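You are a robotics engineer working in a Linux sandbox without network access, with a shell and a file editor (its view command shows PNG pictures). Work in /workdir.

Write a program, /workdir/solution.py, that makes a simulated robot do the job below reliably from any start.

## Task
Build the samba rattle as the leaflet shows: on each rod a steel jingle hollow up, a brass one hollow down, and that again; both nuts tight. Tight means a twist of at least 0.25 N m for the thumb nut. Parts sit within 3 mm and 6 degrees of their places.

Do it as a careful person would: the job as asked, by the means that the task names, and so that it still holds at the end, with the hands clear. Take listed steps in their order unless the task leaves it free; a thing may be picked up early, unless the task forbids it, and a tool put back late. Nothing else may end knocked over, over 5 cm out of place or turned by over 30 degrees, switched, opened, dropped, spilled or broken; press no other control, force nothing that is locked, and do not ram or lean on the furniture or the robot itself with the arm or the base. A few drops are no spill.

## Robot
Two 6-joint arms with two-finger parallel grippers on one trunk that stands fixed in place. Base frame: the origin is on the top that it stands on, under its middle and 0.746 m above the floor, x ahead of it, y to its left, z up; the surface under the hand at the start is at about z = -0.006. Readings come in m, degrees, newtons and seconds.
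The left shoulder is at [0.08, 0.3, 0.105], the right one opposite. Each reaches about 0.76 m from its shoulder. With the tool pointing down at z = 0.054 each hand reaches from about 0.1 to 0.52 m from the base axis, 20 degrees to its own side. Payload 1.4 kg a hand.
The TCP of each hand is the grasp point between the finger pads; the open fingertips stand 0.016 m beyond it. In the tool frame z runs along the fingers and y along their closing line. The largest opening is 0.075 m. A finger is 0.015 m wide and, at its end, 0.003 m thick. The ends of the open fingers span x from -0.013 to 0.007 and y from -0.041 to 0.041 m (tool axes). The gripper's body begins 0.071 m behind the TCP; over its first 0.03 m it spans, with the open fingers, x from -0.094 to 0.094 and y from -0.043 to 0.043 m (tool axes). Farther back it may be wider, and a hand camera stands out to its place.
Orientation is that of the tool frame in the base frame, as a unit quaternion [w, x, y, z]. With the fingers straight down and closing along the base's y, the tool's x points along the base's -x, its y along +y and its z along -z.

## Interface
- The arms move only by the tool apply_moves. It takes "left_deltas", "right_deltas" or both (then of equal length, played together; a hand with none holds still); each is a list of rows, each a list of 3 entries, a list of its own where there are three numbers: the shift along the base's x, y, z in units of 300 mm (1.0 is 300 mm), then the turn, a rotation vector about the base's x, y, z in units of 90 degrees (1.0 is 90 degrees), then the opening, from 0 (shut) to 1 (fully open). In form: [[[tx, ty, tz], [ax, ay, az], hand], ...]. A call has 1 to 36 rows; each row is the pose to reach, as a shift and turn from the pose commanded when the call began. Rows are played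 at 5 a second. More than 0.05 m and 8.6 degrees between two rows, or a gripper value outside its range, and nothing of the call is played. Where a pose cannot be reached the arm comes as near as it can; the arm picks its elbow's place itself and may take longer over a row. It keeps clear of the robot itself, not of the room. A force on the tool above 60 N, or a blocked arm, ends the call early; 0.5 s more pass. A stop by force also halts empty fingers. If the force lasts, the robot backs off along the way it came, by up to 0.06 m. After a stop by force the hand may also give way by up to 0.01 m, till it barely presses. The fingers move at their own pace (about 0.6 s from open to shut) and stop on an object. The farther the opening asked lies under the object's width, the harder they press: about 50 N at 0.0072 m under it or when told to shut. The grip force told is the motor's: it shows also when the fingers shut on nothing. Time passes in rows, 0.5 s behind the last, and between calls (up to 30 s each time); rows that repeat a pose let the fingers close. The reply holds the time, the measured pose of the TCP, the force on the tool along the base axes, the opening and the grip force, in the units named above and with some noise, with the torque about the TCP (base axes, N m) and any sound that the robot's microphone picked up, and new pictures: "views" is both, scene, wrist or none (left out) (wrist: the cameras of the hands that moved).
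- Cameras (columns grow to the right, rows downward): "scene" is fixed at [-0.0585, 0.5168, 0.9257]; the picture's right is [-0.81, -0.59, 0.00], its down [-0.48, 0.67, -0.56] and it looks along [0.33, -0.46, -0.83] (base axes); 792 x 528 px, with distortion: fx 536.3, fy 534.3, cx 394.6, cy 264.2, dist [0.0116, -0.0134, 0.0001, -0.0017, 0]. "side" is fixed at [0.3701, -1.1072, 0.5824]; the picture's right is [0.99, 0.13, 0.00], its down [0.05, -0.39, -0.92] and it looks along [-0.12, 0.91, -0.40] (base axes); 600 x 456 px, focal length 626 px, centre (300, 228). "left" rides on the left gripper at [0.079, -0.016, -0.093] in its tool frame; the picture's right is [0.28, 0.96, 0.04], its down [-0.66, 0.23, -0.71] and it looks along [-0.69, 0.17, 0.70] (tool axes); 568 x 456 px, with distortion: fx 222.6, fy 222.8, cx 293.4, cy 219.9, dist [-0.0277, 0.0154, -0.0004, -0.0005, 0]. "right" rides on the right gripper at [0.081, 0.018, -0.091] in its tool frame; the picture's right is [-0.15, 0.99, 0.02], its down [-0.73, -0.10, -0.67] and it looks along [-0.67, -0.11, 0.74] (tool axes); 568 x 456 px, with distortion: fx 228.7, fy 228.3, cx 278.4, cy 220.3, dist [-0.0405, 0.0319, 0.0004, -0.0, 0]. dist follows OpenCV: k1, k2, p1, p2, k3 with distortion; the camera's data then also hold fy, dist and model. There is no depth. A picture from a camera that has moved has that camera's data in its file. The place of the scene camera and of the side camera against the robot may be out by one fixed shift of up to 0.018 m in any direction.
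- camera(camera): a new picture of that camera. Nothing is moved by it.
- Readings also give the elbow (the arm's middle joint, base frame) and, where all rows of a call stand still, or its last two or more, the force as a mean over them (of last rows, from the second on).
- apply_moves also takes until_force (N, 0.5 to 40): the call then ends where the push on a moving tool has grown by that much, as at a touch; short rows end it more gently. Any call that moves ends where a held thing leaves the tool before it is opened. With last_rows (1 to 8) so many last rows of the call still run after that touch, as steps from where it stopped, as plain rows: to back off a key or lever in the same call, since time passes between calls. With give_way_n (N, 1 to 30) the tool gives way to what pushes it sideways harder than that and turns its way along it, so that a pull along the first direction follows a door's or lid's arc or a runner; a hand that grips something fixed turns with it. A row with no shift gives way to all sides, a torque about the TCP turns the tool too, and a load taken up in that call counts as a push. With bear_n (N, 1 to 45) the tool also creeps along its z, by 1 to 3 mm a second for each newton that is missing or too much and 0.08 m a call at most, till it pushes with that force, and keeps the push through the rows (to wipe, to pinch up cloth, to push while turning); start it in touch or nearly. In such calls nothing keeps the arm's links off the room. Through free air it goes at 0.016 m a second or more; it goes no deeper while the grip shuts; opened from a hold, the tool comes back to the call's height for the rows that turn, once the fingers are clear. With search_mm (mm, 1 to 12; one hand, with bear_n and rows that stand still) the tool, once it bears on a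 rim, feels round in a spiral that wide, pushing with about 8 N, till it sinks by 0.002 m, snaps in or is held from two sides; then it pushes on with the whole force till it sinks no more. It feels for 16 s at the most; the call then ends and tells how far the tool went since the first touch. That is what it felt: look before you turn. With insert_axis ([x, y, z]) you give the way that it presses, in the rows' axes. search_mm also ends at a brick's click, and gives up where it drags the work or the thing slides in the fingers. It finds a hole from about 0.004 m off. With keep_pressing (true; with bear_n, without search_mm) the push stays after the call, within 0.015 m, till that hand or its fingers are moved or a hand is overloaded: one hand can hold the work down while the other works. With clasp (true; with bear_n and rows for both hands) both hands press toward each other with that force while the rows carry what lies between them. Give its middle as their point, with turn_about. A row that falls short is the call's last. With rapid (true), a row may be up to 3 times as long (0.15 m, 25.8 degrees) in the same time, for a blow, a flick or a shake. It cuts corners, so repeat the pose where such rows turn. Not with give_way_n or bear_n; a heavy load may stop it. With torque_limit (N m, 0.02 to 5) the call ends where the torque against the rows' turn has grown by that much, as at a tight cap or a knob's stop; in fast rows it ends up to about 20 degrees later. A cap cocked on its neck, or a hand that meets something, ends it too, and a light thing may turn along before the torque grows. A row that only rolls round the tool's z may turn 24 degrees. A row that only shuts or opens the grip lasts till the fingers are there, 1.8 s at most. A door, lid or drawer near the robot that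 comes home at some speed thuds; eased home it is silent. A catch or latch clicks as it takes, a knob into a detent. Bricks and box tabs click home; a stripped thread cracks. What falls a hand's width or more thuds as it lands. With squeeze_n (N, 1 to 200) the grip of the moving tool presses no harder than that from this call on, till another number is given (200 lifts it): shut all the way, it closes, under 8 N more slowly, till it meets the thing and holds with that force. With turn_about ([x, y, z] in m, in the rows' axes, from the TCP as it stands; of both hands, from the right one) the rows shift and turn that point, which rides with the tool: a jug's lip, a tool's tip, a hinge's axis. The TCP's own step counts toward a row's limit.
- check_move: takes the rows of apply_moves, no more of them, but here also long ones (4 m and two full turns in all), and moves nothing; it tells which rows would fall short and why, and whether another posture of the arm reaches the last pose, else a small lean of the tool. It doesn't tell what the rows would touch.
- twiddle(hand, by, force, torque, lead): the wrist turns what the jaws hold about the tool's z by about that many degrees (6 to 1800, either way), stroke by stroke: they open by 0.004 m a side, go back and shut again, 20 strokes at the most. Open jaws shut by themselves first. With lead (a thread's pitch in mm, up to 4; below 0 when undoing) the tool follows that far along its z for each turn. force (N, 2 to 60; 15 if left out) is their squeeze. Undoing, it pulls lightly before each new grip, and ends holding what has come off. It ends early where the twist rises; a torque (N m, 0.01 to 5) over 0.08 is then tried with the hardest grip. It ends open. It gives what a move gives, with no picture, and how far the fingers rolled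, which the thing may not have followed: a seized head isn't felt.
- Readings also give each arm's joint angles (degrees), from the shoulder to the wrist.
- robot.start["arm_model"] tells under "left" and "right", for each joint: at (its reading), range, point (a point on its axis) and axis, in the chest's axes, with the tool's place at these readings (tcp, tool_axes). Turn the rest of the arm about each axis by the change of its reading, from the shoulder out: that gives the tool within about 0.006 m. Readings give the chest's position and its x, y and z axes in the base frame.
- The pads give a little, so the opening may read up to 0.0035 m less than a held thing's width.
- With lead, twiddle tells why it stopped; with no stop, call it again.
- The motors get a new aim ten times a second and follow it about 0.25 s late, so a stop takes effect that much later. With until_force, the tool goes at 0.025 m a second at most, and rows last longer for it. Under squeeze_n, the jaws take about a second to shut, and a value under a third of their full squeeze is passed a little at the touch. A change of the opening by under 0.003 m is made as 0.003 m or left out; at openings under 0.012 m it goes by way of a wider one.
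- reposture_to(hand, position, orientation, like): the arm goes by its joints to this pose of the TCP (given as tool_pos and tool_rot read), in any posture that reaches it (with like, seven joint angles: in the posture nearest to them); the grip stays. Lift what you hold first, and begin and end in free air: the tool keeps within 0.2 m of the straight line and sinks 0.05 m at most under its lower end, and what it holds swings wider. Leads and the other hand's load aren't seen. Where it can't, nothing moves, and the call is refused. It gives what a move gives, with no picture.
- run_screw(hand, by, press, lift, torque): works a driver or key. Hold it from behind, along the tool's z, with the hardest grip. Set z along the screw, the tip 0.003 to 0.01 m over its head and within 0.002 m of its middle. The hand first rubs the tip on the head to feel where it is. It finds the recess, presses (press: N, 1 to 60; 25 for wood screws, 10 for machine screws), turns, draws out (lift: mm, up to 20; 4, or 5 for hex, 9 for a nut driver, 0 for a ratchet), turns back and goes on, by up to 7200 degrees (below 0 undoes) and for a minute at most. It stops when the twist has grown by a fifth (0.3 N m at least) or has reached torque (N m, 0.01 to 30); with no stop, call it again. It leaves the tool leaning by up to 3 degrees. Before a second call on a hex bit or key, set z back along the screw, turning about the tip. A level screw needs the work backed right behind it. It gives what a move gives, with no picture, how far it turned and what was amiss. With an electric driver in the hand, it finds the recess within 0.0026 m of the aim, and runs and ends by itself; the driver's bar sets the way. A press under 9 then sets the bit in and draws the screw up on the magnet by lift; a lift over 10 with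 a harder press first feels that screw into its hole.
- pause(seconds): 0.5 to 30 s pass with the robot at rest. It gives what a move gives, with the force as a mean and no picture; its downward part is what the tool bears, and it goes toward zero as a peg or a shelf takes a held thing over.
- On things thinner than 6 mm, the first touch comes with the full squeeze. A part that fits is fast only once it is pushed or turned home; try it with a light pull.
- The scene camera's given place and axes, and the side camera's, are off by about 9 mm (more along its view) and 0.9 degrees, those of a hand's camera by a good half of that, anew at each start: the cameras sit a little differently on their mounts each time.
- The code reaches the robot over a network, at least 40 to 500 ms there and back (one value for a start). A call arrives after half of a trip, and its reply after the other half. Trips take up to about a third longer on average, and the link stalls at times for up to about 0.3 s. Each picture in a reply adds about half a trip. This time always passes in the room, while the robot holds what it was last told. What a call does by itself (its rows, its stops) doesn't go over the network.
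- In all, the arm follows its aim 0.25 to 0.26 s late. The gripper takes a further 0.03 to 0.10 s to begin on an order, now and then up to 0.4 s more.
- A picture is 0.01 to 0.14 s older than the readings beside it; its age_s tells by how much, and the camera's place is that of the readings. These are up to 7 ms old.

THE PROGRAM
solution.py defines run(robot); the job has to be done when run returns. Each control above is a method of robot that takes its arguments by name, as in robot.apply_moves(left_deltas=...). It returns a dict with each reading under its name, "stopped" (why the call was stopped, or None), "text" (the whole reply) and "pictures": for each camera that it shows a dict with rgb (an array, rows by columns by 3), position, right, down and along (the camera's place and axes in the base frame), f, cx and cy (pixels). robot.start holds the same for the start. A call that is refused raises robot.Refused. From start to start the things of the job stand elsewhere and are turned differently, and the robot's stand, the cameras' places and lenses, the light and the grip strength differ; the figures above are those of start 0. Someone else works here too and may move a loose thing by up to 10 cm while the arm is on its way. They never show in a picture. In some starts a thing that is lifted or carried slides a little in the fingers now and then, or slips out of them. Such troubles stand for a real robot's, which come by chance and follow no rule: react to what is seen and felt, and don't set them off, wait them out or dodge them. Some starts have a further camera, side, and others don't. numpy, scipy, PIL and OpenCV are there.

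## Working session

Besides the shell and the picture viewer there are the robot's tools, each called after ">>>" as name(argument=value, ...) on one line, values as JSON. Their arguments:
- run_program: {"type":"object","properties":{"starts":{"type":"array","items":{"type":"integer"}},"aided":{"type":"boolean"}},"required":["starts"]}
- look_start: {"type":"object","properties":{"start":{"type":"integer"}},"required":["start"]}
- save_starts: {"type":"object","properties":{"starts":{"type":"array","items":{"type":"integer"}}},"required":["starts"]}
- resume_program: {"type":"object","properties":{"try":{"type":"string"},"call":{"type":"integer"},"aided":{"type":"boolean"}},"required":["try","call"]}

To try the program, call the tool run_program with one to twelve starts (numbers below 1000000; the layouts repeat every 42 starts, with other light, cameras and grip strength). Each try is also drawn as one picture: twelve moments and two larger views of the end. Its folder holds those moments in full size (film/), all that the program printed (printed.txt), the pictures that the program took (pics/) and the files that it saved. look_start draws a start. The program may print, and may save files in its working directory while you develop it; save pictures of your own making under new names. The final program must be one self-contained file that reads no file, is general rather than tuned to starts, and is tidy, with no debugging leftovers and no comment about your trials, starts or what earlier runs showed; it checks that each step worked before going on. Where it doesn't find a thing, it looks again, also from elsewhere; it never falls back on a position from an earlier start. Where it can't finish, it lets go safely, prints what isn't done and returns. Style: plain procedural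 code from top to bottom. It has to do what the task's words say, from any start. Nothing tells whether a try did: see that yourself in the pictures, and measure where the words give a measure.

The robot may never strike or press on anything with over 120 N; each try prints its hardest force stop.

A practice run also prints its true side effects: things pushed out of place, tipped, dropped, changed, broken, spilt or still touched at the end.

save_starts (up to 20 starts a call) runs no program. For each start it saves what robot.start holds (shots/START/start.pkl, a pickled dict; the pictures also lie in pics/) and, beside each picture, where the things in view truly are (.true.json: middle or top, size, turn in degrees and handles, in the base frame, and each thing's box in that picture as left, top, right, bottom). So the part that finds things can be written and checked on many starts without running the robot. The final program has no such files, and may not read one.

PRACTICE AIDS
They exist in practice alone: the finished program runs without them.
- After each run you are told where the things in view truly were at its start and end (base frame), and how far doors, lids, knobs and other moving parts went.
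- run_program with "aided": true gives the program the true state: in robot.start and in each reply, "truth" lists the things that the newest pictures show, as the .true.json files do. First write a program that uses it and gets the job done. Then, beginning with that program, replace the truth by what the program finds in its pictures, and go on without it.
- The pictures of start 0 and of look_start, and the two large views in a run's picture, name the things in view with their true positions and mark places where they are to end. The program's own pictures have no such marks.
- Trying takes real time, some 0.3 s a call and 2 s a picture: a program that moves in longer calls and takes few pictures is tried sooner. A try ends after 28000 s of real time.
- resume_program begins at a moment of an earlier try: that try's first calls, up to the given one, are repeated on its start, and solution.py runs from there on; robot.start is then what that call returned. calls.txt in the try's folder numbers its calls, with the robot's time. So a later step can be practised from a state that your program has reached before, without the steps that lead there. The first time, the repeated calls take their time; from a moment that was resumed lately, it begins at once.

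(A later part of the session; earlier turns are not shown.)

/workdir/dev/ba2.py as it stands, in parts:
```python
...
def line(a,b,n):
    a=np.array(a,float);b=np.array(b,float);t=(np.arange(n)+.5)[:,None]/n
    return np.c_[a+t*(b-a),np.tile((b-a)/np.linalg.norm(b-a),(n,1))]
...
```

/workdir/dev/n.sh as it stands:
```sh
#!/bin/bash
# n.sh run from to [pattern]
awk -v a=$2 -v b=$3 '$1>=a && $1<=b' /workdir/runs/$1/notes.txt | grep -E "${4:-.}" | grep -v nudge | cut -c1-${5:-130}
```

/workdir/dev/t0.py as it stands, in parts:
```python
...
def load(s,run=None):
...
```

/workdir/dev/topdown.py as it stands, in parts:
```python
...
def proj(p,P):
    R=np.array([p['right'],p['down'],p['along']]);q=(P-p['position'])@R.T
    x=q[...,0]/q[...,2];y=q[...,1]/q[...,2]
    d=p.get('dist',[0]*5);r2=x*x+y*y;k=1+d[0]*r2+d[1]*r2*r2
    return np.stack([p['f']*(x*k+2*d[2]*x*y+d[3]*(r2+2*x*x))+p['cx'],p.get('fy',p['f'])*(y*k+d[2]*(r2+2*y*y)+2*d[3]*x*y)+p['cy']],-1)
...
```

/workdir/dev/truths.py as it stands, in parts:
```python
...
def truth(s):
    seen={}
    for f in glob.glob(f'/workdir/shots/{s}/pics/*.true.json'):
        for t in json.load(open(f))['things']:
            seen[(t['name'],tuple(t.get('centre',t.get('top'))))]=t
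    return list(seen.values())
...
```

```bash
cd /workdir; awk '$1>=287 && $1<=370' runs/016_start10/notes.txt | grep nudge | cut -c1-170 | head -50; grep '!!' runs/016_*/notes.txt | grep -v -e torque -e twist| cut -c1-330
```

```text
288 nudge [ 0.    0.    0.   -0.44 -0.29  0.  ] [ 0.08 -0.08  0.44 -0.79 -0.3   1.01] [-0.48  0.81 -0.73 -0.29 -0.89 -0.9 ]
289 nudge [ 0.   -0.24  0.   -0.    0.23  0.  ] [ 0.01 -0.62  0.54 -0.07  0.42  0.77] [-0.43  0.73 -0.69 -0.26 -0.8  -0.9 ]
336 nudge [ 0.   -0.48  0.   -0.31  0.58  0.  ] [ 0.14 -0.72  1.17 -0.54  0.91  1.11] [-0.65  0.81 -0.9   0.81 -0.73 -0.9 ]
runs/016_start0/notes.txt:1052 !! apply_moves stopped in row 9 (left hand): the held thing left the tool; the commanded pose is now the measured one []
runs/016_start10/notes.txt:121 !! apply_moves stopped in row 12 (left hand): the arm was blocked (forearm on something outside); the commanded pose is now the measured one []
runs/016_start10/notes.txt:136 !! apply_moves stopped in row 4 (left hand): the arm was blocked (hand on something outside); the commanded pose is now the measured one []
runs/016_start10/notes.txt:154 !! apply_moves stopped in row 5 (left hand): the arm was blocked (forearm on something outside); the commanded pose is now the measured one []
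runs/016_start10/notes.txt:165 !! apply_moves stopped in row 5 (left hand): the arm was blocked (forearm on something outside); the commanded pose is now the measured one []
runs/016_start10/notes.txt:179 !! apply_moves stopped in row 5 (left hand): the arm was blocked (forearm on something outside); the commanded pose is now the measured one []
runs/016_start10/notes.txt:190 !! apply_moves stopped in row 5 (left hand): the arm was blocked; the commanded pose is now the measured one []
runs/016_start10/notes.txt:207 !! apply_moves stopped in row 5 (left hand): the arm was blocked (forearm on something outside); the commanded pose is now the measured one []
runs/016_start10/notes.txt:227 !! apply_moves stopped in row 6 (left hand): the arm was blocked (forearm on something outside); the commanded pose is now the measured one []
runs/016_start10/notes.txt:412 !! apply_moves stopped in row 6 (left hand): the arm was blocked (forearm on something outside); the commanded pose is now the measured one []
runs/016_start10/notes.txt:442 !! apply_moves None ['row 1 (row 1: joint 4 at its end (1 is at the shoulder); short by 0.025 m and 7.0 degrees)']
runs/016_start10/notes.txt:472 !! apply_moves stopped in row 5 (left hand): the arm was blocked (forearm on something outside); the commanded pose is now the measured one []
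runs/016_start10/notes.txt:501 !! apply_moves stopped in row 4 (left hand): the arm was blocked (forearm on something outside); the commanded pose is now the measured one []
runs/016_start10/notes.txt:521 !! apply_moves None ['row 1 (row 1: joint 4 at its end (1 is at the shoulder); short by 0.03 m and 8.0 degrees)']
runs/016_start10/notes.txt:546 !! apply_moves None ['row 1 (row 1: joint 4 at its end (1 is at the shoulder); short by 0.02 m and 8.0 degrees)']
runs/016_start10/notes.txt:576 !! apply_moves stopped in row 7 (left hand): the arm was blocked (forearm on something outside); the commanded pose is now the measured one []
runs/016_start10/notes.txt:606 !! apply_moves None ['row 1 (row 1: joint 4 at its end (1 is at the shoulder); short by 0.026 m and 4.0 degrees)']
runs/016_start10/notes.txt:607 !! apply_moves None ['row 1 (row 1: joint 4 at its end (1 is at the shoulder); short by 0.013 m and 2.0 degrees)']
runs/016_start10/notes.txt:608 !! apply_moves None ['row 1 (row 1: joint 4 at its end (1 is at the shoulder); short by 0.025 m and 7.0 degrees)']
runs/016_start10/notes.txt:609 !! apply_moves None ['row 1 (row 1: joint 4 at its end (1 is at the shoulder); short by 0.023 m and 7.0 degrees)']
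runs/016_start10/notes.txt:636 !! apply_moves stopped in row 7 (left hand): the arm was blocked (forearm on something outside); the commanded pose is now the measured one []
runs/016_start10/notes.txt:665 !! apply_moves stopped in row 4 (left hand): the arm was blocked (forearm on something outside); the commanded pose is now the measured one []
runs/016_start10/notes.txt:677 !! apply_moves None ['row 1 (row 1: joint 4 at its end (1 is at the shoulder); short by 0.03 m and 7.0 degrees)']
runs/016_start10/notes.txt:700 !! apply_moves None ['row 1 (row 1: joint 4 at its end (1 is at the shoulder); short by 0.025 m and 7.0 degrees)']
runs/016_start10/notes.txt:701 !! apply_moves None ['row 1 (row 1: joint 4 at its end (1 is at the shoulder); short by 0.024 m and 7.0 degrees)']
runs/016_start10/notes.txt:703 !! apply_moves None ['row 1 (row 1: joint 4 at its end (1 is at the shoulder); short by 0.03 m and 3.0 degrees)']
runs/016_start10/notes.txt:705 !! apply_moves None ['row 1 (row 1: joint 4 at its end (1 is at the shoulder); short by 0.015 m and 7.0 degrees)']
runs/016_start10/notes.txt:707 !! apply_moves None ['row 1 (row 1: joint 4 at its end (1 is at the shoulder); short by 0.03 m and 1.0 degrees)']
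runs/016_start10/notes.txt:709 !! apply_moves None ['row 1 (row 1: joint 4 at its end (1 is at the shoulder); short by 0.022 m and 4.0 degrees)']
runs/016_start10/notes.txt:711 !! apply_moves None ['row 1 (row 1: joint 4 at its end (1 is at the shoulder); short by 0.024 m and 8.0 degrees)']
runs/016_start10/notes.txt:713 !! apply_moves None ['row 1 (row 1: joint 4 at its end (1 is at the shoulder); short by 0.017 m and 8.0 degrees)']
runs/016_start10/notes.txt:715 !! apply_moves None ['row 1 (row 1: joint 4 at its end (1 is at the shoulder); short by 0.008 m and 8.0 degrees)']
runs/016_start10/notes.txt:717 !! apply_moves None ['row 1 (row 1: joint 4 at its end (1 is at the shoulder); short by 0.003 m and 8.0 degrees)']
runs/016_start10/notes.txt:719 !! apply_moves None ['row 1 (row 1: joint 4 at its end (1 is at the shoulder); short by 0.005 m and 8.0 degrees)']
runs/016_start10/notes.txt:721 !! apply_moves None ['row 1 (row 1: joint 4 at its end (1 is at the shoulder); short by 0.019 m and 8.0 degrees)']
runs/016_start10/notes.txt:723 !! apply_moves None ['row 1 (row 1: joint 4 at its end (1 is at the shoulder); short by 0.024 m and 2.0 degrees)']
runs/016_start10/notes.txt:725 !! apply_moves None ['row 1 (row 1: joint 4 at its end (1 is at the shoulder); short by 0.022 m and 7.0 degrees)']
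runs/016_start10/notes.txt:727 !! apply_moves None ['row 1 (row 1: joint 4 at its end (1 is at the shoulder); short by 0.023 m and 7.0 degrees)']
runs/016_start10/notes.txt:728 !! apply_moves None ['row 1 (row 1: joint 4 at its end (1 is at the shoulder); short by 0.031 m and 7.0 degrees)']
runs/016_start10/notes.txt:758 !! apply_moves None ['row 1 (row 1: joint 4 at its end (1 is at the shoulder); short by 0.025 m and 7.0 degrees)']
runs/016_start10/notes.txt:759 !! apply_moves None ['row 1 (row 1: joint 4 at its end (1 is at the shoulder); short by 0.024 m and 7.0 degrees)']
runs/016_start10/notes.txt:761 !! apply_moves None ['row 1 (row 1: joint 4 at its end (1 is at the shoulder); short by 0.03 m and 3.0 degrees)']
runs/016_start10/notes.txt:763 !! apply_moves None ['row 1 (row 1: joint 4 at its end (1 is at the shoulder); short by 0.015 m and 7.0 degrees)']
runs/016_start10/notes.txt:765 !! apply_moves None ['row 1 (row 1: joint 4 at its end (1 is at the shoulder); short by 0.029 m and 1.0 degrees)']
runs/016_start10/notes.txt:767 !! apply_moves None ['row 1 (row 1: joint 4 at its end (1 is at the shoulder); short by 0.022 m and 4.0 degrees)']
runs/016_start10/notes.txt:769 !! apply_moves None ['row 1 (row 1: joint 4 at its end (1 is at the shoulder); short by 0.026 m and 8.0 degrees)']
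runs/016_start10/notes.txt:771 !! apply_moves None ['row 1 (row 1: joint 4 at its end (1 is at the shoulder); short by 0.017 m and 8.0 degrees)']
runs/016_start10/notes.txt:773 !! apply_moves None ['row 1 (row 1: joint 4 at its end (1 is at the shoulder); short by 0.008 m and 8.0 degrees)']
runs/016_start10/notes.txt:775 !! apply_moves None ['row 1 (row 1: joint 4 at its end (1 is at the shoulder); short by 0.003 m and 8.0 degrees)']
runs/016_start10/notes.txt:777 !! apply_moves None ['row 1 (row 1: joint 4 at its end (1 is at the shoulder); short by 0.006 m and 8.0 degrees)']
runs/016_start10/notes.txt:779 !! apply_moves None ['row 1 (row 1: joint 4 at its end (1 is at the shoulder); short by 0.018 m and 8.0 degrees)']
runs/016_start10/notes.txt:781 !! apply_moves None ['row 1 (row 1: joint 4 at its end (1 is at the shoulder); short by 0.024 m and 2.0 degrees)']
runs/016_start10/notes.txt:783 !! apply_moves None ['row 1 (row 1: joint 4 at its end (1 is at the shoulder); short by 0.023 m and 7.0 degrees)']
runs/016_start10/notes.txt:785 !! apply_moves None ['row 1 (row 1: joint 4 at its end (1 is at the shoulder); short by 0.022 m and 7.0 degrees)']
runs/016_start10/notes.txt:786 !! apply_moves None ['row 1 (row 1: joint 4 at its end (1 is at the shoulder); short by 0.031 m and 7.0 degrees)']
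runs/016_start10/notes.txt:816 !! apply_moves None ['row 1 (row 1: joint 4 at its end (1 is at the shoulder); short by 0.025 m and 7.0 degrees)']
runs/016_start10/notes.txt:817 !! apply_moves None ['row 1 (row 1: joint 4 at its end (1 is at the shoulder); short by 0.025 m and 7.0 degrees)']
runs/016_start10/notes.txt:819 !! apply_moves None ['row 1 (row 1: joint 4 at its end (1 is at the shoulder); short by 0.03 m and 3.0 degrees)']
runs/016_start10/notes.txt:821 !! apply_moves None ['row 1 (row 1: joint 4 at its end (1 is at the shoulder); short by 0.015 m and 7.0 degrees)']
runs/016_start10/notes.txt:823 !! apply_moves None ['row 1 (row 1: joint 4 at its end (1 is at the shoulder); short by 0.029 m and 1.0 degrees)']
runs/016_start10/notes.txt:825 !! apply_moves None ['row 1 (row 1: joint 4 at its end (1 is at the shoulder); short by 0.021 m and 4.0 degrees)']
runs/016_start10/notes.txt:827 !! apply_moves None ['row 1 (row 1: joint 4 at its end (1 is at the shoulder); short by 0.024 m and 8.0 degrees)']
runs/016_start10/notes.txt:829 !! apply_moves None ['row 1 (row 1: joint 4 at its end (1 is at the shoulder); short by 0.018 m and 8.0 degrees)']
runs/016_start10/notes.txt:831 !! apply_moves None ['row 1 (row 1: joint 4 at its end (1 is at the shoulder); short by 0.007 m and 8.0 degrees)']
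runs/016_start10/notes.txt:833 !! apply_moves None ['row 1 (row 1: joint 4 at its end (1 is at the shoulder); short by 0.004 m and 8.0 degrees)']
runs/016_start10/notes.txt:835 !! apply_moves None ['row 1 (row 1: joint 4 at its end (1 is at the shoulder); short by 0.005 m and 8.0 degrees)']
runs/016_start10/notes.txt:837 !! apply_moves None ['row 1 (row 1: joint 4 at its end (1 is at the shoulder); short by 0.019 m and 8.0 degrees)']
runs/016_start10/notes.txt:839 !! apply_moves None ['row 1 (row 1: joint 4 at its end (1 is at the shoulder); short by 0.023 m and 2.0 degrees)']
runs/016_start10/notes.txt:841 !! apply_moves None ['row 1 (row 1: joint 4 at its end (1 is at the shoulder); short by 0.024 m and 7.0 degrees)']
runs/016_start10/notes.txt:843 !! apply_moves None ['row 1 (row 1: joint 4 at its end (1 is at the shoulder); short by 0.022 m and 7.0 degrees)']
runs/016_start10/notes.txt:844 !! apply_moves None ['row 1 (row 1: joint 4 at its end (1 is at the shoulder); short by 0.029 m and 7.0 degrees)']
runs/016_start10/notes.txt:874 !! apply_moves None ['row 1 (row 1: joint 4 at its end (1 is at the shoulder); short by 0.024 m and 7.0 degrees)']
runs/016_start10/notes.txt:875 !! apply_moves None ['row 1 (row 1: joint 4 at its end (1 is at the shoulder); short by 0.025 m and 7.0 degrees)']
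runs/016_start10/notes.txt:877 !! apply_moves None ['row 1 (row 1: joint 4 at its end (1 is at the shoulder); short by 0.03 m and 3.0 degrees)']
runs/016_start10/notes.txt:879 !! apply_moves None ['row 1 (row 1: joint 4 at its end (1 is at the shoulder); short by 0.015 m and 7.0 degrees)']
runs/016_start10/notes.txt:881 !! apply_moves None ['row 1 (row 1: joint 4 at its end (1 is at the shoulder); short by 0.029 m and 1.0 degrees)']
runs/016_start10/notes.txt:883 !! apply_moves None ['row 1 (row 1: joint 4 at its end (1 is at the shoulder); short by 0.022 m and 4.0 degrees)']
runs/016_start10/notes.txt:885 !! apply_moves None ['row 1 (row 1: joint 4 at its end (1 is at the shoulder); short by 0.025 m and 8.0 degrees)']
runs/016_start10/notes.txt:887 !! apply_moves None ['row 1 (row 1: joint 4 at its end (1 is at the shoulder); short by 0.018 m and 8.0 degrees)']
runs/016_start10/notes.txt:889 !! apply_moves None ['row 1 (row 1: joint 4 at its end (1 is at the shoulder); short by 0.008 m and 8.0 degrees)']
runs/016_start10/notes.txt:891 !! apply_moves None ['row 1 (row 1: joint 4 at its end (1 is at the shoulder); short by 0.003 m and 8.0 degrees)']
runs/016_start10/notes.txt:893 !! apply_moves None ['row 1 (row 1: joint 4 at its end (1 is at the shoulder); short by 0.005 m and 8.0 degrees)']
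runs/016_start10/notes.txt:895 !! apply_moves None ['row 1 (row 1: joint 4 at its end (1 is at the shoulder); short by 0.018 m and 8.0 degrees)']
runs/016_start10/notes.txt:897 !! apply_moves None ['row 1 (row 1: joint 4 at its end (1 is at the shoulder); short by 0.024 m and 2.0 degrees)']
runs/016_start10/notes.txt:899 !! apply_moves None ['row 1 (row 1: joint 4 at its end (1 is at the shoulder); short by 0.024 m and 7.0 degrees)']
runs/016_start10/notes.txt:901 !! apply_moves None ['row 1 (row 1: joint 4 at its end (1 is at the shoulder); short by 0.023 m and 7.0 degrees)']
runs/016_start10/notes.txt:902 !! apply_moves None ['row 1 (row 1: joint 4 at its end (1 is at the shoulder); short by 0.029 m and 7.0 degrees)']
runs/016_start10/notes.txt:932 !! apply_moves None ['row 1 (row 1: joint 4 at its end (1 is at the shoulder); short by 0.027 m and 7.0 degrees)']
runs/016_start10/notes.txt:933 !! apply_moves None ['row 1 (row 1: joint 4 at its end (1 is at the shoulder); short by 0.024 m and 7.0 degrees)']
runs/016_start10/notes.txt:935 !! apply_moves None ['row 1 (row 1: joint 4 at its end (1 is at the shoulder); short by 0.029 m and 3.0 degrees)']
runs/016_start10/notes.txt:937 !! apply_moves None ['row 1 (row 1: joint 4 at its end (1 is at the shoulder); short by 0.015 m and 7.0 degrees)']
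runs/016_start10/notes.txt:939 !! apply_moves None ['row 1 (row 1: joint 4 at its end (1 is at the shoulder); short by 0.03 m and 1.0 degrees)']
runs/016_start10/notes.txt:941 !! apply_moves None ['row 1 (row 1: joint 4 at its end (1 is at the shoulder); short by 0.021 m and 4.0 degrees)']
runs/016_start10/notes.txt:943 !! apply_moves None ['row 1 (row 1: joint 4 at its end (1 is at the shoulder); short by 0.024 m and 8.0 degrees)']
runs/016_start10/notes.txt:945 !! apply_moves None ['row 1 (row 1: joint 4 at its end (1 is at the shoulder); short by 0.017 m and 8.0 degrees)']
runs/016_start10/notes.txt:947 !! apply_moves None ['row 1 (row 1: joint 4 at its end (1 is at the shoulder); short by 0.008 m and 8.0 degrees)']
runs/016_start10/notes.txt:949 !! apply_moves None ['row 1 (row 1: joint 4 at its end (1 is at the shoulder); short by 0.003 m and 8.0 degrees)']
runs/016_start10/notes.txt:951 !! apply_moves None ['row 1 (row 1: joint 4 at its end (1 is at the shoulder); short by 0.005 m and 8.0 degrees)']
runs/016_start10/notes.txt:953 !! apply_moves None ['row 1 (row 1: joint 4 at its end (1 is at the shoulder); short by 0.019 m and 8.0 degrees)']
runs/016_start10/notes.txt:955 !! apply_moves None ['row 1 (row 1: joint 4 at its end (1 is at the shoulder); short by 0.023 m and 2.0 degrees)']
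runs/016_start10/notes.txt:957 !! apply_moves None ['row 1 (row 1: joint 4 at its end (1 is at the shoulder); short by 0.024 m and 7.0 degrees)']
runs/016_start10/notes.txt:959 !! apply_moves None ['row 1 (row 1: joint 4 at its end (1 is at the shoulder); short by 0.022 m and 7.0 degrees)']
runs/016_start10/notes.txt:960 !! apply_moves None ['row 1 (row 1: joint 4 at its end (1 is at the shoulder); short by 0.03 m and 7.0 degrees)']
runs/016_start10/notes.txt:989 !! apply_moves None ['row 1 (row 1: joint 4 at its end (1 is at the shoulder); short by 0.031 m and 7.0 degrees)']
runs/016_start14/notes.txt:591 !! apply_moves stopped in row 5 (left hand): the held thing left the tool; the commanded pose is now the measured one []
runs/016_start14/notes.txt:591 !! sound thud
runs/016_start14/notes.txt:1167 !! apply_moves stopped in row 9 (left hand): the held thing left the tool; the commanded pose is now the measured one []
runs/016_start30/notes.txt:892 !! apply_moves stopped in row 6 (left hand): the held thing left the tool; the commanded pose is now the measured one []
runs/016_start30/notes.txt:1014 !! apply_moves None ['row 7 (row 7: the arm would meet the other arm; short by 0.008 m and 1.0 degrees)']
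runs/016_start6/notes.txt:149 !! apply_moves None ["row 9 (row 9: the arm would meet the robot's body; short by 0.004 m and 0.0 degrees)"]
runs/016_start7/notes.txt:608 !! apply_moves None ["row 10 (row 10: the arm would meet the robot's body; short by 0.003 m and 0.0 degrees)"]
runs/016_start8/notes.txt:617 !! apply_moves None ["row 9 (row 9: the arm would meet the robot's body; short by 0.005 m and 0.0 degrees)"]
```

```bash
cd /workdir; cat > dev/calls.py <<'E'
import pickle,sys
L=pickle.load(open(f'/workdir/runs/{sys.argv[1]}/log.pkl','rb'))
a,b=int(sys.argv[2]),int(sys.argv[3])
for i in range(a,min(b+1,len(L))):
    n,kw,r=L[i]
    if n!='apply_moves': continue
    s=[k for k in kw if 'deltas' in k][0][:-7]
    s2=sys.argv[4] if len(sys.argv)>4 else s
    print(i,s[0],len(kw[s+'_deltas']),r[s2+'_joint angles'],r[s2+'_tool_pos'],r[s2+'_ft_force'],r[s2+'_opening'],'STOP' if r['stopped'] else '')
E
python3 dev/calls.py 016_start10 297 312; python3 dev/calls.py 016_start10 405 443 left | grep ' l '
```

```text
297 l 6 [27.6, 19.8, 0.0, 98.0, 59.9, 89.7, 4.1] [0.342, 0.148, 0.0507] [0.8, -0.7, -2.4] 0.0426 
298 l 5 [27.4, 17.8, 0.0, 78.6, 81.8, 89.7, 4.2] [0.3374, 0.1516, 0.1471] [-1.2, 0.9, -2.6] 0.0426 
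299 l 8 [54.3, 37.9, 0.0, 46.9, 83.3, 88.9, 1.1] [0.3062, -0.0489, 0.1513] [-1.8, 2.7, -1.7] 0.0426 
301 l 9 [54.1, 44.2, 0.0, 49.3, 83.4, 88.6, 1.0] [0.303, -0.0441, 0.0971] [-3.2, 3.1, -1.5] 0.0426 
303 l 3 [53.9, 44.3, 0.0, 50.3, 82.1, 88.8, 1.4] [0.306, -0.0448, 0.0921] [2.6, -2.4, 1.4] 0.0426 
304 l 3 [53.8, 44.3, 0.0, 51.1, 82.1, 88.7, 1.8] [0.3044, -0.0423, 0.0891] [-1.3, 1.6, -0.1] 0.0426 
305 l 3 [53.9, 44.3, 0.0, 50.9, 82.8, 88.8, 1.9] [0.3023, -0.0407, 0.0901] [0.4, 0.2, 0.9] 0.0426 
306 l 3 [53.7, 44.4, 0.0, 50.9, 82.2, 88.6, 1.8] [0.3045, -0.0428, 0.0891] [0.1, -0.7, 0.8] 0.0426 
307 l 3 [53.9, 44.4, 0.0, 51.0, 82.3, 88.7, 1.8] [0.3034, -0.0423, 0.0888] [-1.0, 1.1, 0.1] 0.0426 
308 l 3 [53.8, 44.5, 0.0, 50.4, 83.1, 88.6, 1.7] [0.3033, -0.0407, 0.0904] [-3.7, 4.5, -1.7] 0.0426 
309 l 3 [53.9, 44.4, 0.0, 50.6, 82.4, 88.7, 1.7] [0.3039, -0.0433, 0.0897] [-0.8, 1.2, -1.0] 0.0426 
310 l 3 [53.8, 44.4, 0.0, 51.1, 82.3, 88.7, 1.8] [0.3034, -0.0416, 0.0879] [1.3, -1.8, 0.1] 0.0426 
312 l 3 [54.1, 45.8, 0.0, 48.4, 84.6, 88.8, 2.7] [0.3014, -0.0426, 0.0901] [-2.9, 4.9, -1.8] 0.0426 
405 l 7 [25.7, 3.9, 0.0, 81.2, 83.0, 90.6, -23.7] [0.3268, 0.193, 0.2058] [-2.2, 2.2, -1.7] 0.0746 
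407 l 14 [-0.2, 4.9, 0.0, 81.3, 85.8, 99.6, 50.2] [0.3492, 0.2953, 0.1989] [-0.6, -0.6, 1.3] 0.0746 
409 l 8 [-0.2, -23.9, 0.0, 108.9, 85.4, 91.3, 1.3] [0.2085, 0.3032, 0.1831] [1.2, 0.8, 2.0] 0.0746 
411 l 4 [-20.5, -13.0, 0.0, 101.5, 85.4, 90.5, 0.4] [0.2336, 0.3661, 0.1849] [-0.4, -1.6, -1.5] 0.0746 
412 l 8 [-40.9, -7.4, 0.0, 95.2, 89.7, 86.1, -2.2] [0.2136, 0.4206, 0.1949] [1.0, -0.1, 1.0] 0.0746 STOP
442 l 12 [-40.9, -7.5, 0.0, 95.2, 89.8, 86.2, -2.1] [0.2135, 0.4204, 0.1949] [1.5, -0.9, 0.8] 0.0746 
443 l 4 [-40.9, -7.4, 0.0, 95.1, 89.7, 86.1, -2.4] [0.2139, 0.4209, 0.1949] [-2.6, -2.9, -2.7] 0.0566 
```

```bash
cd /workdir; ls shots/10 shots/10/pics; python3 - <<'E'
import cv2,numpy as np,glob
ims=[cv2.imread(f) for f in sorted(glob.glob('shots/10/pics/*_s*.png'))+sorted(glob.glob('shots/10/pics/*_left.png'))]
ims=[cv2.resize(i,None,fx=456/i.shape[0],fy=456/i.shape[0]) for i in ims]
cv2.imwrite('/tmp/a.png',np.hstack(ims))
import pickle
L=pickle.load(open('runs/016_start10/log.pkl','rb'))
print(L[121][2]['text'][:1500])
E
```

```text
shots/10:
pics
start.pkl

shots/10/pics:
000_left.json
000_left.png
000_left.true.json
000_right.json
000_right.png
000_right.true.json
000_scene.json
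000_scene.png
000_scene.true.json
000_side.json
000_side.png
000_side.true.json
time: 196.3
left_tool_pos: [0.3093, 0.4535, 0.1818]
left_tool_rot: [0.087, -0.268, 0.959, -0.017]
left_ft_force: [2.0, -0.1, 0.1]
left_torque: [0.01, 0.0, -0.02]
left_opening: 0.0563
left_grip_force: 0.1
left_joint angles: [-34.0, 7.3, 0.0, 83.0, 80.8, 85.0, -2.4]
left_elbow: [0.1041, 0.3301, 0.3671]
right_tool_pos: [0.1417, -0.5198, 0.1792]
right_tool_rot: [0.023, 0.575, 0.817, -0.013]
right_ft_force: [0.8, 0.1, -0.1]
right_torque: [0.03, 0.02, -0.01]
right_opening: 0.0749
right_grip_force: 0.2
right_joint angles: [-70.0, -0.2, 0.0, 91.9, 85.2, 89.7, 0.4]
right_elbow: [0.0671, -0.3179, 0.3691]
left joints allow a turn about the tool's z of: [120.0, -120.0]
the left forearm leant on something, up to 51 N
chest position: [-0.0001, 0.0, 0.105]
chest axes: [[1.0, 0.0002, 0.0], [-0.0002, 1.0, 0.0], [0.0, 0.0, 1.0]]
hardest press of base, trunk or arm so far: 42 N
stops so far: 1
stopped in row 12 (left hand): the arm was blocked (forearm on something outside); the commanded pose is now the measured one
```

View /tmp/a.png

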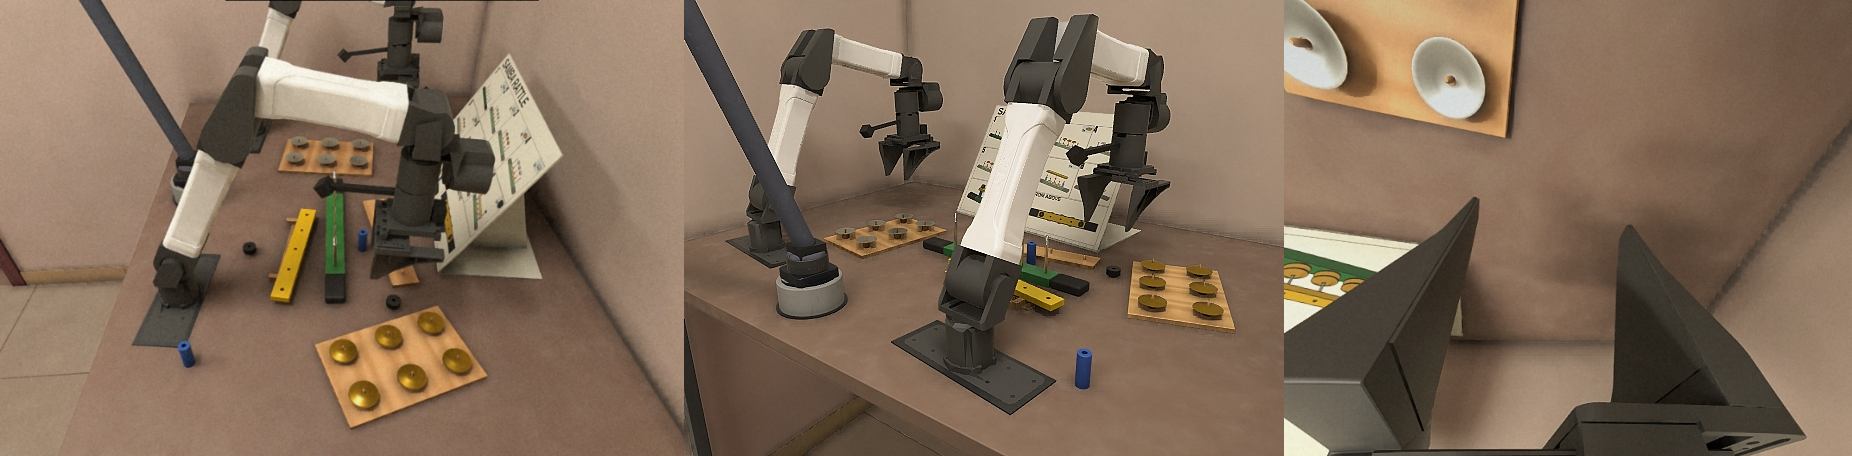

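```bash
cd /workdir; cat dev/topdown.py | head -40; cat dev/truths.py | head -30; python3 -c "
import json
t=json.load(open('shots/10/pics/000_scene.true.json'))
print(type(t)); 
for x in (t if isinstance(t,list) else t[list(t)[0]])[:40]: print(str(x)[:150])" | awk 'NR<4 || !/jingle/'
```

```text
import pickle,numpy as np,cv2,sys
def proj(p,P):
    R=np.array([p['right'],p['down'],p['along']]);q=(P-p['position'])@R.T
    x=q[...,0]/q[...,2];y=q[...,1]/q[...,2]
    d=p.get('dist',[0]*5);r2=x*x+y*y;k=1+d[0]*r2+d[1]*r2*r2
    return np.stack([p['f']*(x*k+2*d[2]*x*y+d[3]*(r2+2*x*x))+p['cx'],p.get('fy',p['f'])*(y*k+d[2]*(r2+2*y*y)+2*d[3]*x*y)+p['cy']],-1)
if __name__=='__main__':
  X,Y=np.meshgrid(np.arange(0.85,-0.1,-0.004),np.arange(0.8,-0.8,-0.004),indexing='ij')
  P=np.stack([X,Y,0*X],-1)
  ims=[]
  for s in range(44):
    p=pickle.load(open(f'shots/{s}/start.pkl','rb'))['pictures']['scene']
    uv=proj(p,P).astype(np.float32)
    im=cv2.remap(p['rgb'],uv[...,0],uv[...,1],cv2.INTER_LINEAR)[...,::-1].copy()
    cv2.putText(im,str(s),(5,20),0,0.7,(0,255,255),2)
    ims.append(im)
  for k,(a,b) in enumerate([(0,20),(20,44)]):
    cv2.imwrite(f'/tmp/td{k}.png',np.vstack([np.hstack(ims[i:i+4]) for i in range(a,b,4)]))
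import json,glob,pickle,sys,numpy as np
def truth(s):
    seen={}
    for f in glob.glob(f'/workdir/shots/{s}/pics/*.true.json'):
        for t in json.load(open(f))['things']:
            seen[(t['name'],tuple(t.get('centre',t.get('top'))))]=t
    return list(seen.values())
if __name__=='__main__':
  for s in list(range(20,46))+[84,85]:
    T=truth(s)
    o=f'{s}: '
    for n in ('steel jingle','brass jingle'):
        c=np.array([t['centre'] for t in T if t['name']==n]); o+=f"{n[:2]}{len(c)} {c.mean(0)[0]:.2f},{c.mean(0)[1]:.2f} | "
    for t in T:
        if 'jingle' not in t['name']: o+=f"{t['name'].split()[-1]} {t['centre'][0]:.2f},{t['centre'][1]:.2f} "+(f"y{t['yaw']:.0f}" if 'slee' not in t['name'] else f"t{t['tilt']}")+' | '
    print(o)
<class 'dict'>Traceback (most recent call last):
  File "<string>", line 5, in <module>
    for x in (t if isinstance(t,list) else t[list(t)[0]])[:40]: print(str(x)[:150])
             ~~~~~~~~~~~~~~~~~~~~~~~~~~~~~~~~~~~~~~~~~~~~^^^^^
TypeError: 'float' object is not subscriptable
```

```bash
cd /workdir; cat > /tmp/w.py <<'E'
import sys;sys.path.insert(0,'dev')
from topdown import *
from truths import truth
X,Y=np.meshgrid(np.arange(0.9,-0.15,-0.006),np.arange(0.9,-0.9,-0.006),indexing='ij')
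P=np.stack([X,Y,0*X],-1);ims=[]
px=lambda x,y:(int((0.9-y)/0.006),int((0.9-x)/0.006))
for s in range(42):
    p=pickle.load(open(f'shots/{s}/start.pkl','rb'))['pictures']['scene']
    uv=proj(p,P).astype(np.float32)
    im=cv2.remap(cv2.GaussianBlur(p['rgb'],(0,0),0.8),uv[...,0],uv[...,1],cv2.INTER_LINEAR)[...,::-1].copy()
    cv2.putText(im,str(s),(3,14),0,0.5,(0,255,255),2)
    for t in truth(s): cv2.circle(im,px(*t['centre'][:2]),1,(0,0,255),-1)
    for y in(-0.6,0.6): cv2.line(im,px(0.9,y),px(0.8,y),(0,255,0));cv2.line(im,px(-0.05,y),px(-0.15,y),(0,255,0))
    ims.append(im)
cv2.imwrite('/tmp/a.png',np.vstack([np.hstack(ims[i:i+6]) for i in range(0,42,6)]))
for s in range(42):
    T=truth(s);c=np.array([t['centre'] for t in T]);print(s,'x %.2f %.2f y %.2f %.2f'%(c[:,0].min(),c[:,0].max(),c[:,1].min(),c[:,1].max()),end=' | ')
E
python3 /tmp/w.py
```

```text
0 x 0.18 0.38 y -0.33 0.48 | 1 x 0.23 0.45 y -0.38 0.46 | 2 x 0.18 0.45 y -0.30 0.46 | 3 x 0.08 0.57 y -0.41 0.34 | 4 x 0.23 0.43 y -0.25 0.48 | 5 x 0.17 0.50 y -0.28 0.54 | 6 x 0.17 0.53 y -0.23 0.48 | 7 x 0.10 0.50 y -0.22 0.60 | 8 x 0.12 0.43 y -0.32 0.43 | 9 x 0.19 0.49 y -0.47 0.32 | 10 x 0.12 0.53 y -0.48 0.22 | 11 x 0.06 0.45 y -0.31 0.45 | 12 x 0.06 0.58 y -0.22 0.48 | 13 x 0.15 0.52 y -0.56 0.19 | 14 x 0.14 0.70 y -0.19 0.51 | 15 x 0.06 0.47 y -0.36 0.41 | 16 x 0.16 0.54 y -0.33 0.37 | 17 x 0.18 0.53 y -0.29 0.48 | 18 x 0.13 0.48 y -0.18 0.62 | 19 x 0.17 0.42 y -0.19 0.58 | 20 x 0.19 0.43 y -0.33 0.41 | 21 x 0.06 0.45 y -0.14 0.59 | 22 x 0.17 0.42 y -0.37 0.30 | 23 x 0.18 0.43 y -0.24 0.54 | 24 x 0.02 0.62 y -0.29 0.48 | 25 x 0.08 0.42 y -0.13 0.63 | 26 x 0.03 0.36 y -0.09 0.73 | 27 x 0.19 0.45 y -0.23 0.56 | 28 x 0.18 0.40 y -0.32 0.48 | 29 x 0.19 0.53 y -0.18 0.62 | 30 x 0.12 0.61 y -0.19 0.55 | 31 x 0.24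 0.49 y -0.30 0.48 | 32 x 0.18 0.42 y -0.41 0.50 | 33 x 0.14 0.42 y -0.36 0.44 | 34 x 0.12 0.45 y -0.15 0.59 | 35 x 0.14 0.41 y -0.34 0.38 | 36 x 0.18 0.44 y -0.39 0.41 | 37 x 0.22 0.48 y -0.27 0.48 | 38 x 0.26 0.61 y -0.32 0.42 | 39 x 0.09 0.50 y -0.36 0.40 | 40 x 0.18 0.39 y -0.30 0.50 | 41 x 0.14 0.57 y -0.16 0.57 | 
```

View /tmp/a.png

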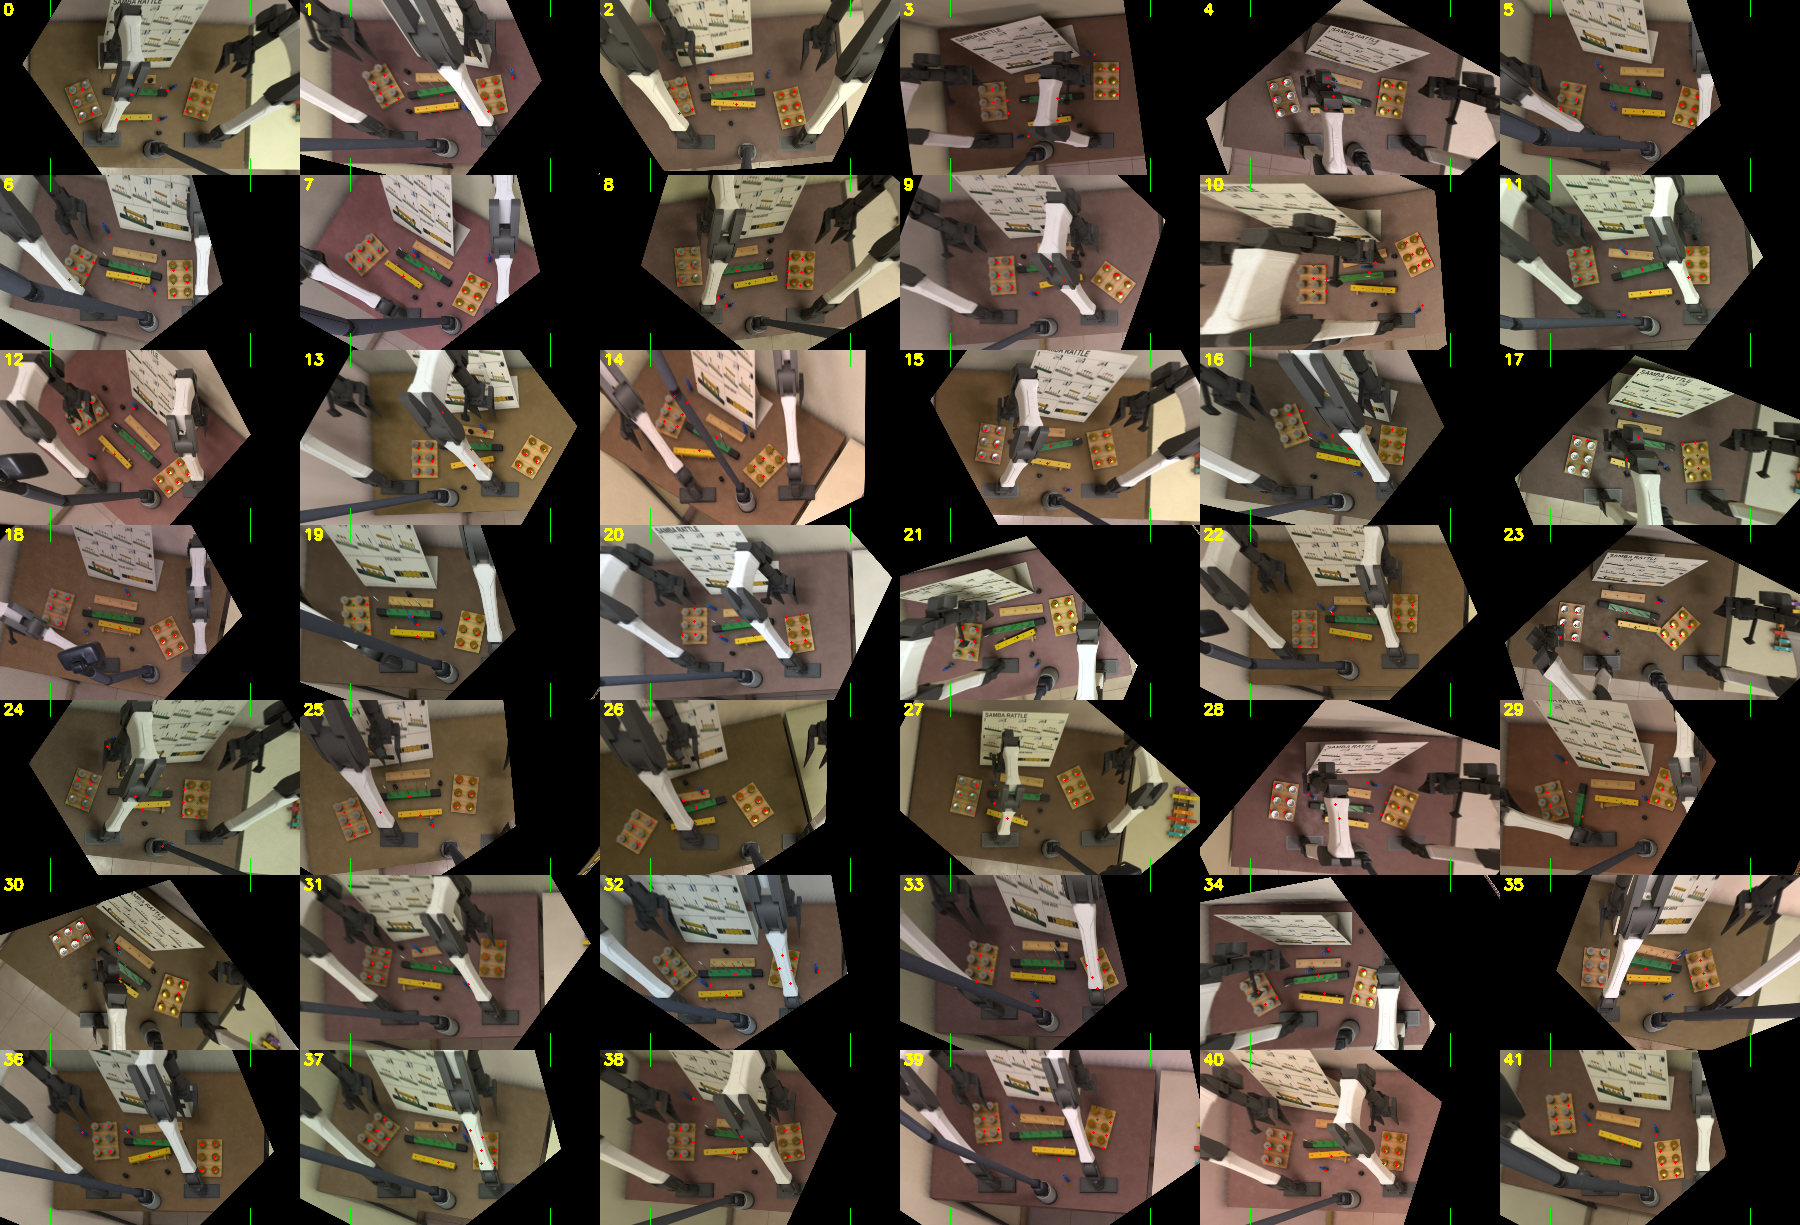

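```bash
cd /workdir; python3 dev/calls.py 016_start6 147 151; python3 dev/calls.py 016_start7 607 609;  echo; dev/n.sh 016_start6 470 484;python3 dev/calls.py 016_start6 479 483; echo; dev/n.sh 016_start30 80 94; python3 dev/calls.py 016_start30 78 93; echo; dev/n.sh 016_start14 300 320;  python3 dev/calls.py 016_start14 304 319
```

```text
148 r 4 [49.4, -23.5, 0.0, 136.4, 62.1, 90.2, -29.4] [0.1721, -0.2034, 0.0647] [0.7, 0.8, 1.2] 0.0559 
149 r 11 [49.7, -21.9, 0.0, 142.3, 54.7, 90.2, -29.1] [0.1711, -0.2032, 0.0353] [-1.3, 0.6, 1.0] 0.0559 
151 r 4 [49.7, -18.1, 0.0, 142.5, 53.0, 90.8, -28.8] [0.1725, -0.2036, 0.0256] [-1.0, -2.1, 2.3] 0.0559 
607 l 3 [47.8, -23.0, 0.0, 139.0, 62.7, 87.9, -32.9] [0.162, 0.2145, 0.0526] [-1.2, -1.5, 0.3] 0.0382 
608 l 11 [48.4, -19.9, 0.0, 145.3, 53.3, 88.2, -32.4] [0.162, 0.2128, 0.0188] [0.3, 0.1, 0.3] 0.0382 

470 part [ 4.5  -3.54  0.14  0.33  1.09 -0.13] 0.73
476 part [ 0.06 -0.65  0.01  0.33  0.06  0.25] 0.81
479 gripped 42.9 56.3 [-0.27  0.    7.45]
482 TROUBLE the hand did not get there
479 r 4 [32.3, 14.2, 0.0, 110.1, 44.7, 90.8, 0.8] [0.3343, -0.1287, 0.028] [1.0, 0.0, 0.6] 0.0429 
480 r 6 [32.2, 12.9, 0.0, 106.5, 50.1, 90.8, 0.7] [0.3334, -0.1296, 0.0499] [1.0, -0.6, -1.7] 0.0429 
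481 r 5 [32.0, 10.4, 0.0, 85.8, 73.3, 90.8, 0.6] [0.3307, -0.1325, 0.1541] [-2.3, -0.3, -2.2] 0.0429 
482 r 9 [59.4, 49.3, 0.0, 23.9, 81.4, 92.8, 29.6] [0.306, 0.1427, 0.1715] [-0.6, -1.4, -1.0] 0.0429 

81 frame [-0.07 -0.68 -0.65  0.13 -0.09 -0.39] 0.7
81 on pin [-0.98 -0.04  1.2  -0.24  0.81  0.02] 0.91
81 PLAN steel 0 left (18, 0.0, 0.0)
84 part [ 9.68  2.33  4.65 -0.08 -0.92 -0.35] 0.94
93 TROUBLE the hand did not get over it
78 l 4 [35.7, 19.8, 0.0, 97.6, 59.6, 92.2, 25.3] [0.3189, 0.0986, 0.0513] [0.5, 0.0, 1.1] 0.0567 
79 l 6 [35.6, 18.5, 0.0, 89.6, 69.4, 92.2, 25.2] [0.3179, 0.1005, 0.0937] [0.3, -0.8, -1.6] 0.0567 
80 l 4 [35.4, 18.6, 0.0, 77.9, 81.2, 92.2, 25.0] [0.3171, 0.1019, 0.145] [-2.4, 1.2, -2.5] 0.0567 
82 l 19 [-27.8, 55.3, 0.0, 17.7, 77.8, 90.1, -3.4] [0.5296, 0.5514, 0.1529] [-0.6, -0.1, 0.4] 0.0738 
83 l 7 [-27.6, 63.7, 0.0, 19.4, 78.0, 90.6, -2.9] [0.5269, 0.5489, 0.0696] [0.2, -1.0, -0.7] 0.0738 
85 l 2 [-27.7, 63.8, 0.0, 18.9, 77.9, 90.5, -2.9] [0.528, 0.55, 0.0715] [-1.6, -0.5, 0.3] 0.0567 
86 l 2 [-27.8, 64.3, 0.0, 17.5, 78.5, 90.5, -2.9] [0.5287, 0.5508, 0.073] [-0.7, -1.0, 0.5] 0.0567 
87 l 2 [-27.8, 64.3, 0.0, 17.5, 78.5, 90.5, -2.9] [0.5288, 0.5509, 0.0733] [0.5, -0.4, 0.2] 0.0567 
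88 l 2 [-27.8, 64.3, 0.0, 17.4, 78.5, 90.5, -2.9] [0.5287, 0.551, 0.0733] [-0.4, -1.1, 0.0] 0.0567 
89 l 2 [-27.8, 64.3, 0.0, 17.4, 78.5, 90.5, -2.9] [0.5287, 0.551, 0.0733] [-1.2, 0.3, -0.6] 0.0567 
90 l 2 [-27.8, 64.3, 0.0, 17.4, 78.5, 90.5, -2.9] [0.5287, 0.551, 0.0733] [-1.4, -0.3, 0.2] 0.0567 
91 l 2 [-27.8, 64.3, 0.0, 17.4, 78.5, 90.5, -2.9] [0.5287, 0.551, 0.0733] [-0.5, -1.1, 0.8] 0.0567 
92 l 2 [-27.8, 64.5, 0.0, 16.2, 78.9, 90.6, -3.0] [0.5293, 0.5524, 0.077] [-1.1, -0.9, 0.4] 0.0567 
93 l 2 [-27.9, 66.8, 0.0, 13.1, 80.8, 90.6, -3.0] [0.5278, 0.552, 0.0702] [0.1, 0.4, -0.9] 0.0567 

300 held [-0.16  0.2   0.58 -0.05 -0.06  0.  ] 1.1 0.85
300 frame [ 0.04  0.02 -0.03 -0.02 -0.18  0.01] 0.68
300 miss [ 0.03 -0.11  1.25] 0.0
302 held [ 0.17  0.1   0.02 -0.04  0.42  0.01] 3.5 0.87
302 frame [-0.7   0.44 -0.62 -0.02 -0.24  0.06] 0.69
302 sunk [0.54 0.14 7.95] [-1.3, 0.5, 0.5]
303 down [ 0.87  0.12 28.15] [-0.2, -0.1, 1.0]
307 frame [-0.57 -0.89 -0.37  0.02 -0.29 -0.11] 0.78
307 on pin [-1.11 -0.15  1.07  0.42  0.94 -0.02] 0.74
307 PLAN steel 56 left (18, 0.0, 0.07)
310 part [ 8.26  0.36  2.77 -0.19 -0.39  0.12] 0.93
319 TROUBLE the hand did not get over it
304 l 4 [16.2, 18.0, 0.0, 100.5, 57.3, 91.1, 18.4] [0.3655, 0.1998, 0.0491] [-0.2, -0.1, 0.1] 0.0561 
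305 l 8 [16.1, 16.2, 0.0, 92.6, 67.1, 91.1, 18.4] [0.365, 0.2006, 0.0933] [-0.6, -0.4, -1.6] 0.0561 
306 l 4 [16.1, 16.2, 0.0, 81.0, 78.5, 91.1, 18.3] [0.3651, 0.2005, 0.1446] [-1.7, 0.0, -1.5] 0.0561 
308 l 10 [-8.7, 53.9, 0.0, 19.6, 76.7, 89.9, 4.2] [0.5868, 0.3775, 0.1572] [-1.6, 0.2, 0.2] 0.0732 
309 l 8 [-9.0, 60.7, 0.0, 23.6, 76.1, 90.1, 3.8] [0.5811, 0.38, 0.0773] [0.4, -0.5, 1.2] 0.0732 
311 l 2 [-8.9, 61.2, 0.0, 22.9, 77.1, 90.1, 3.8] [0.5789, 0.3789, 0.0752] [0.4, 0.2, 1.4] 0.0561 
312 l 2 [-8.9, 61.0, 0.0, 24.9, 76.3, 90.0, 3.8] [0.5767, 0.3781, 0.0681] [-3.3, -0.5, -2.0] 0.0561 
313 l 2 [-9.0, 61.0, 0.0, 26.8, 75.7, 90.1, 3.8] [0.5737, 0.3782, 0.0599] [-2.1, -0.5, -1.4] 0.0561 
314 l 2 [-9.0, 60.4, 0.0, 30.2, 74.5, 90.1, 3.8] [0.5687, 0.3774, 0.0496] [-0.1, -0.9, -1.4] 0.0561 
315 l 4 [-8.8, 62.6, 0.0, 24.4, 77.2, 89.6, 3.8] [0.5739, 0.3754, 0.0566] [-4.3, -0.4, 0.1] 0.0561 
316 l 2 [-8.8, 62.6, 0.0, 25.3, 77.4, 89.8, 3.9] [0.5699, 0.3747, 0.0519] [-6.7, -0.8, -0.9] 0.0561 
317 l 2 [-8.8, 62.6, 0.0, 25.2, 77.6, 89.8, 3.8] [0.5697, 0.3752, 0.0526] [1.0, 0.0, 0.2] 0.0561 
318 l 2 [-8.8, 62.7, 0.0, 24.8, 78.1, 89.8, 3.8] [0.5683, 0.3751, 0.0534] [-3.4, -0.7, -1.2] 0.0561 
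319 l 2 [-8.8, 62.6, 0.0, 24.8, 78.1, 89.8, 3.8] [0.5682, 0.3753, 0.0534] [-1.1, -0.1, 0.3] 0.0561 
```

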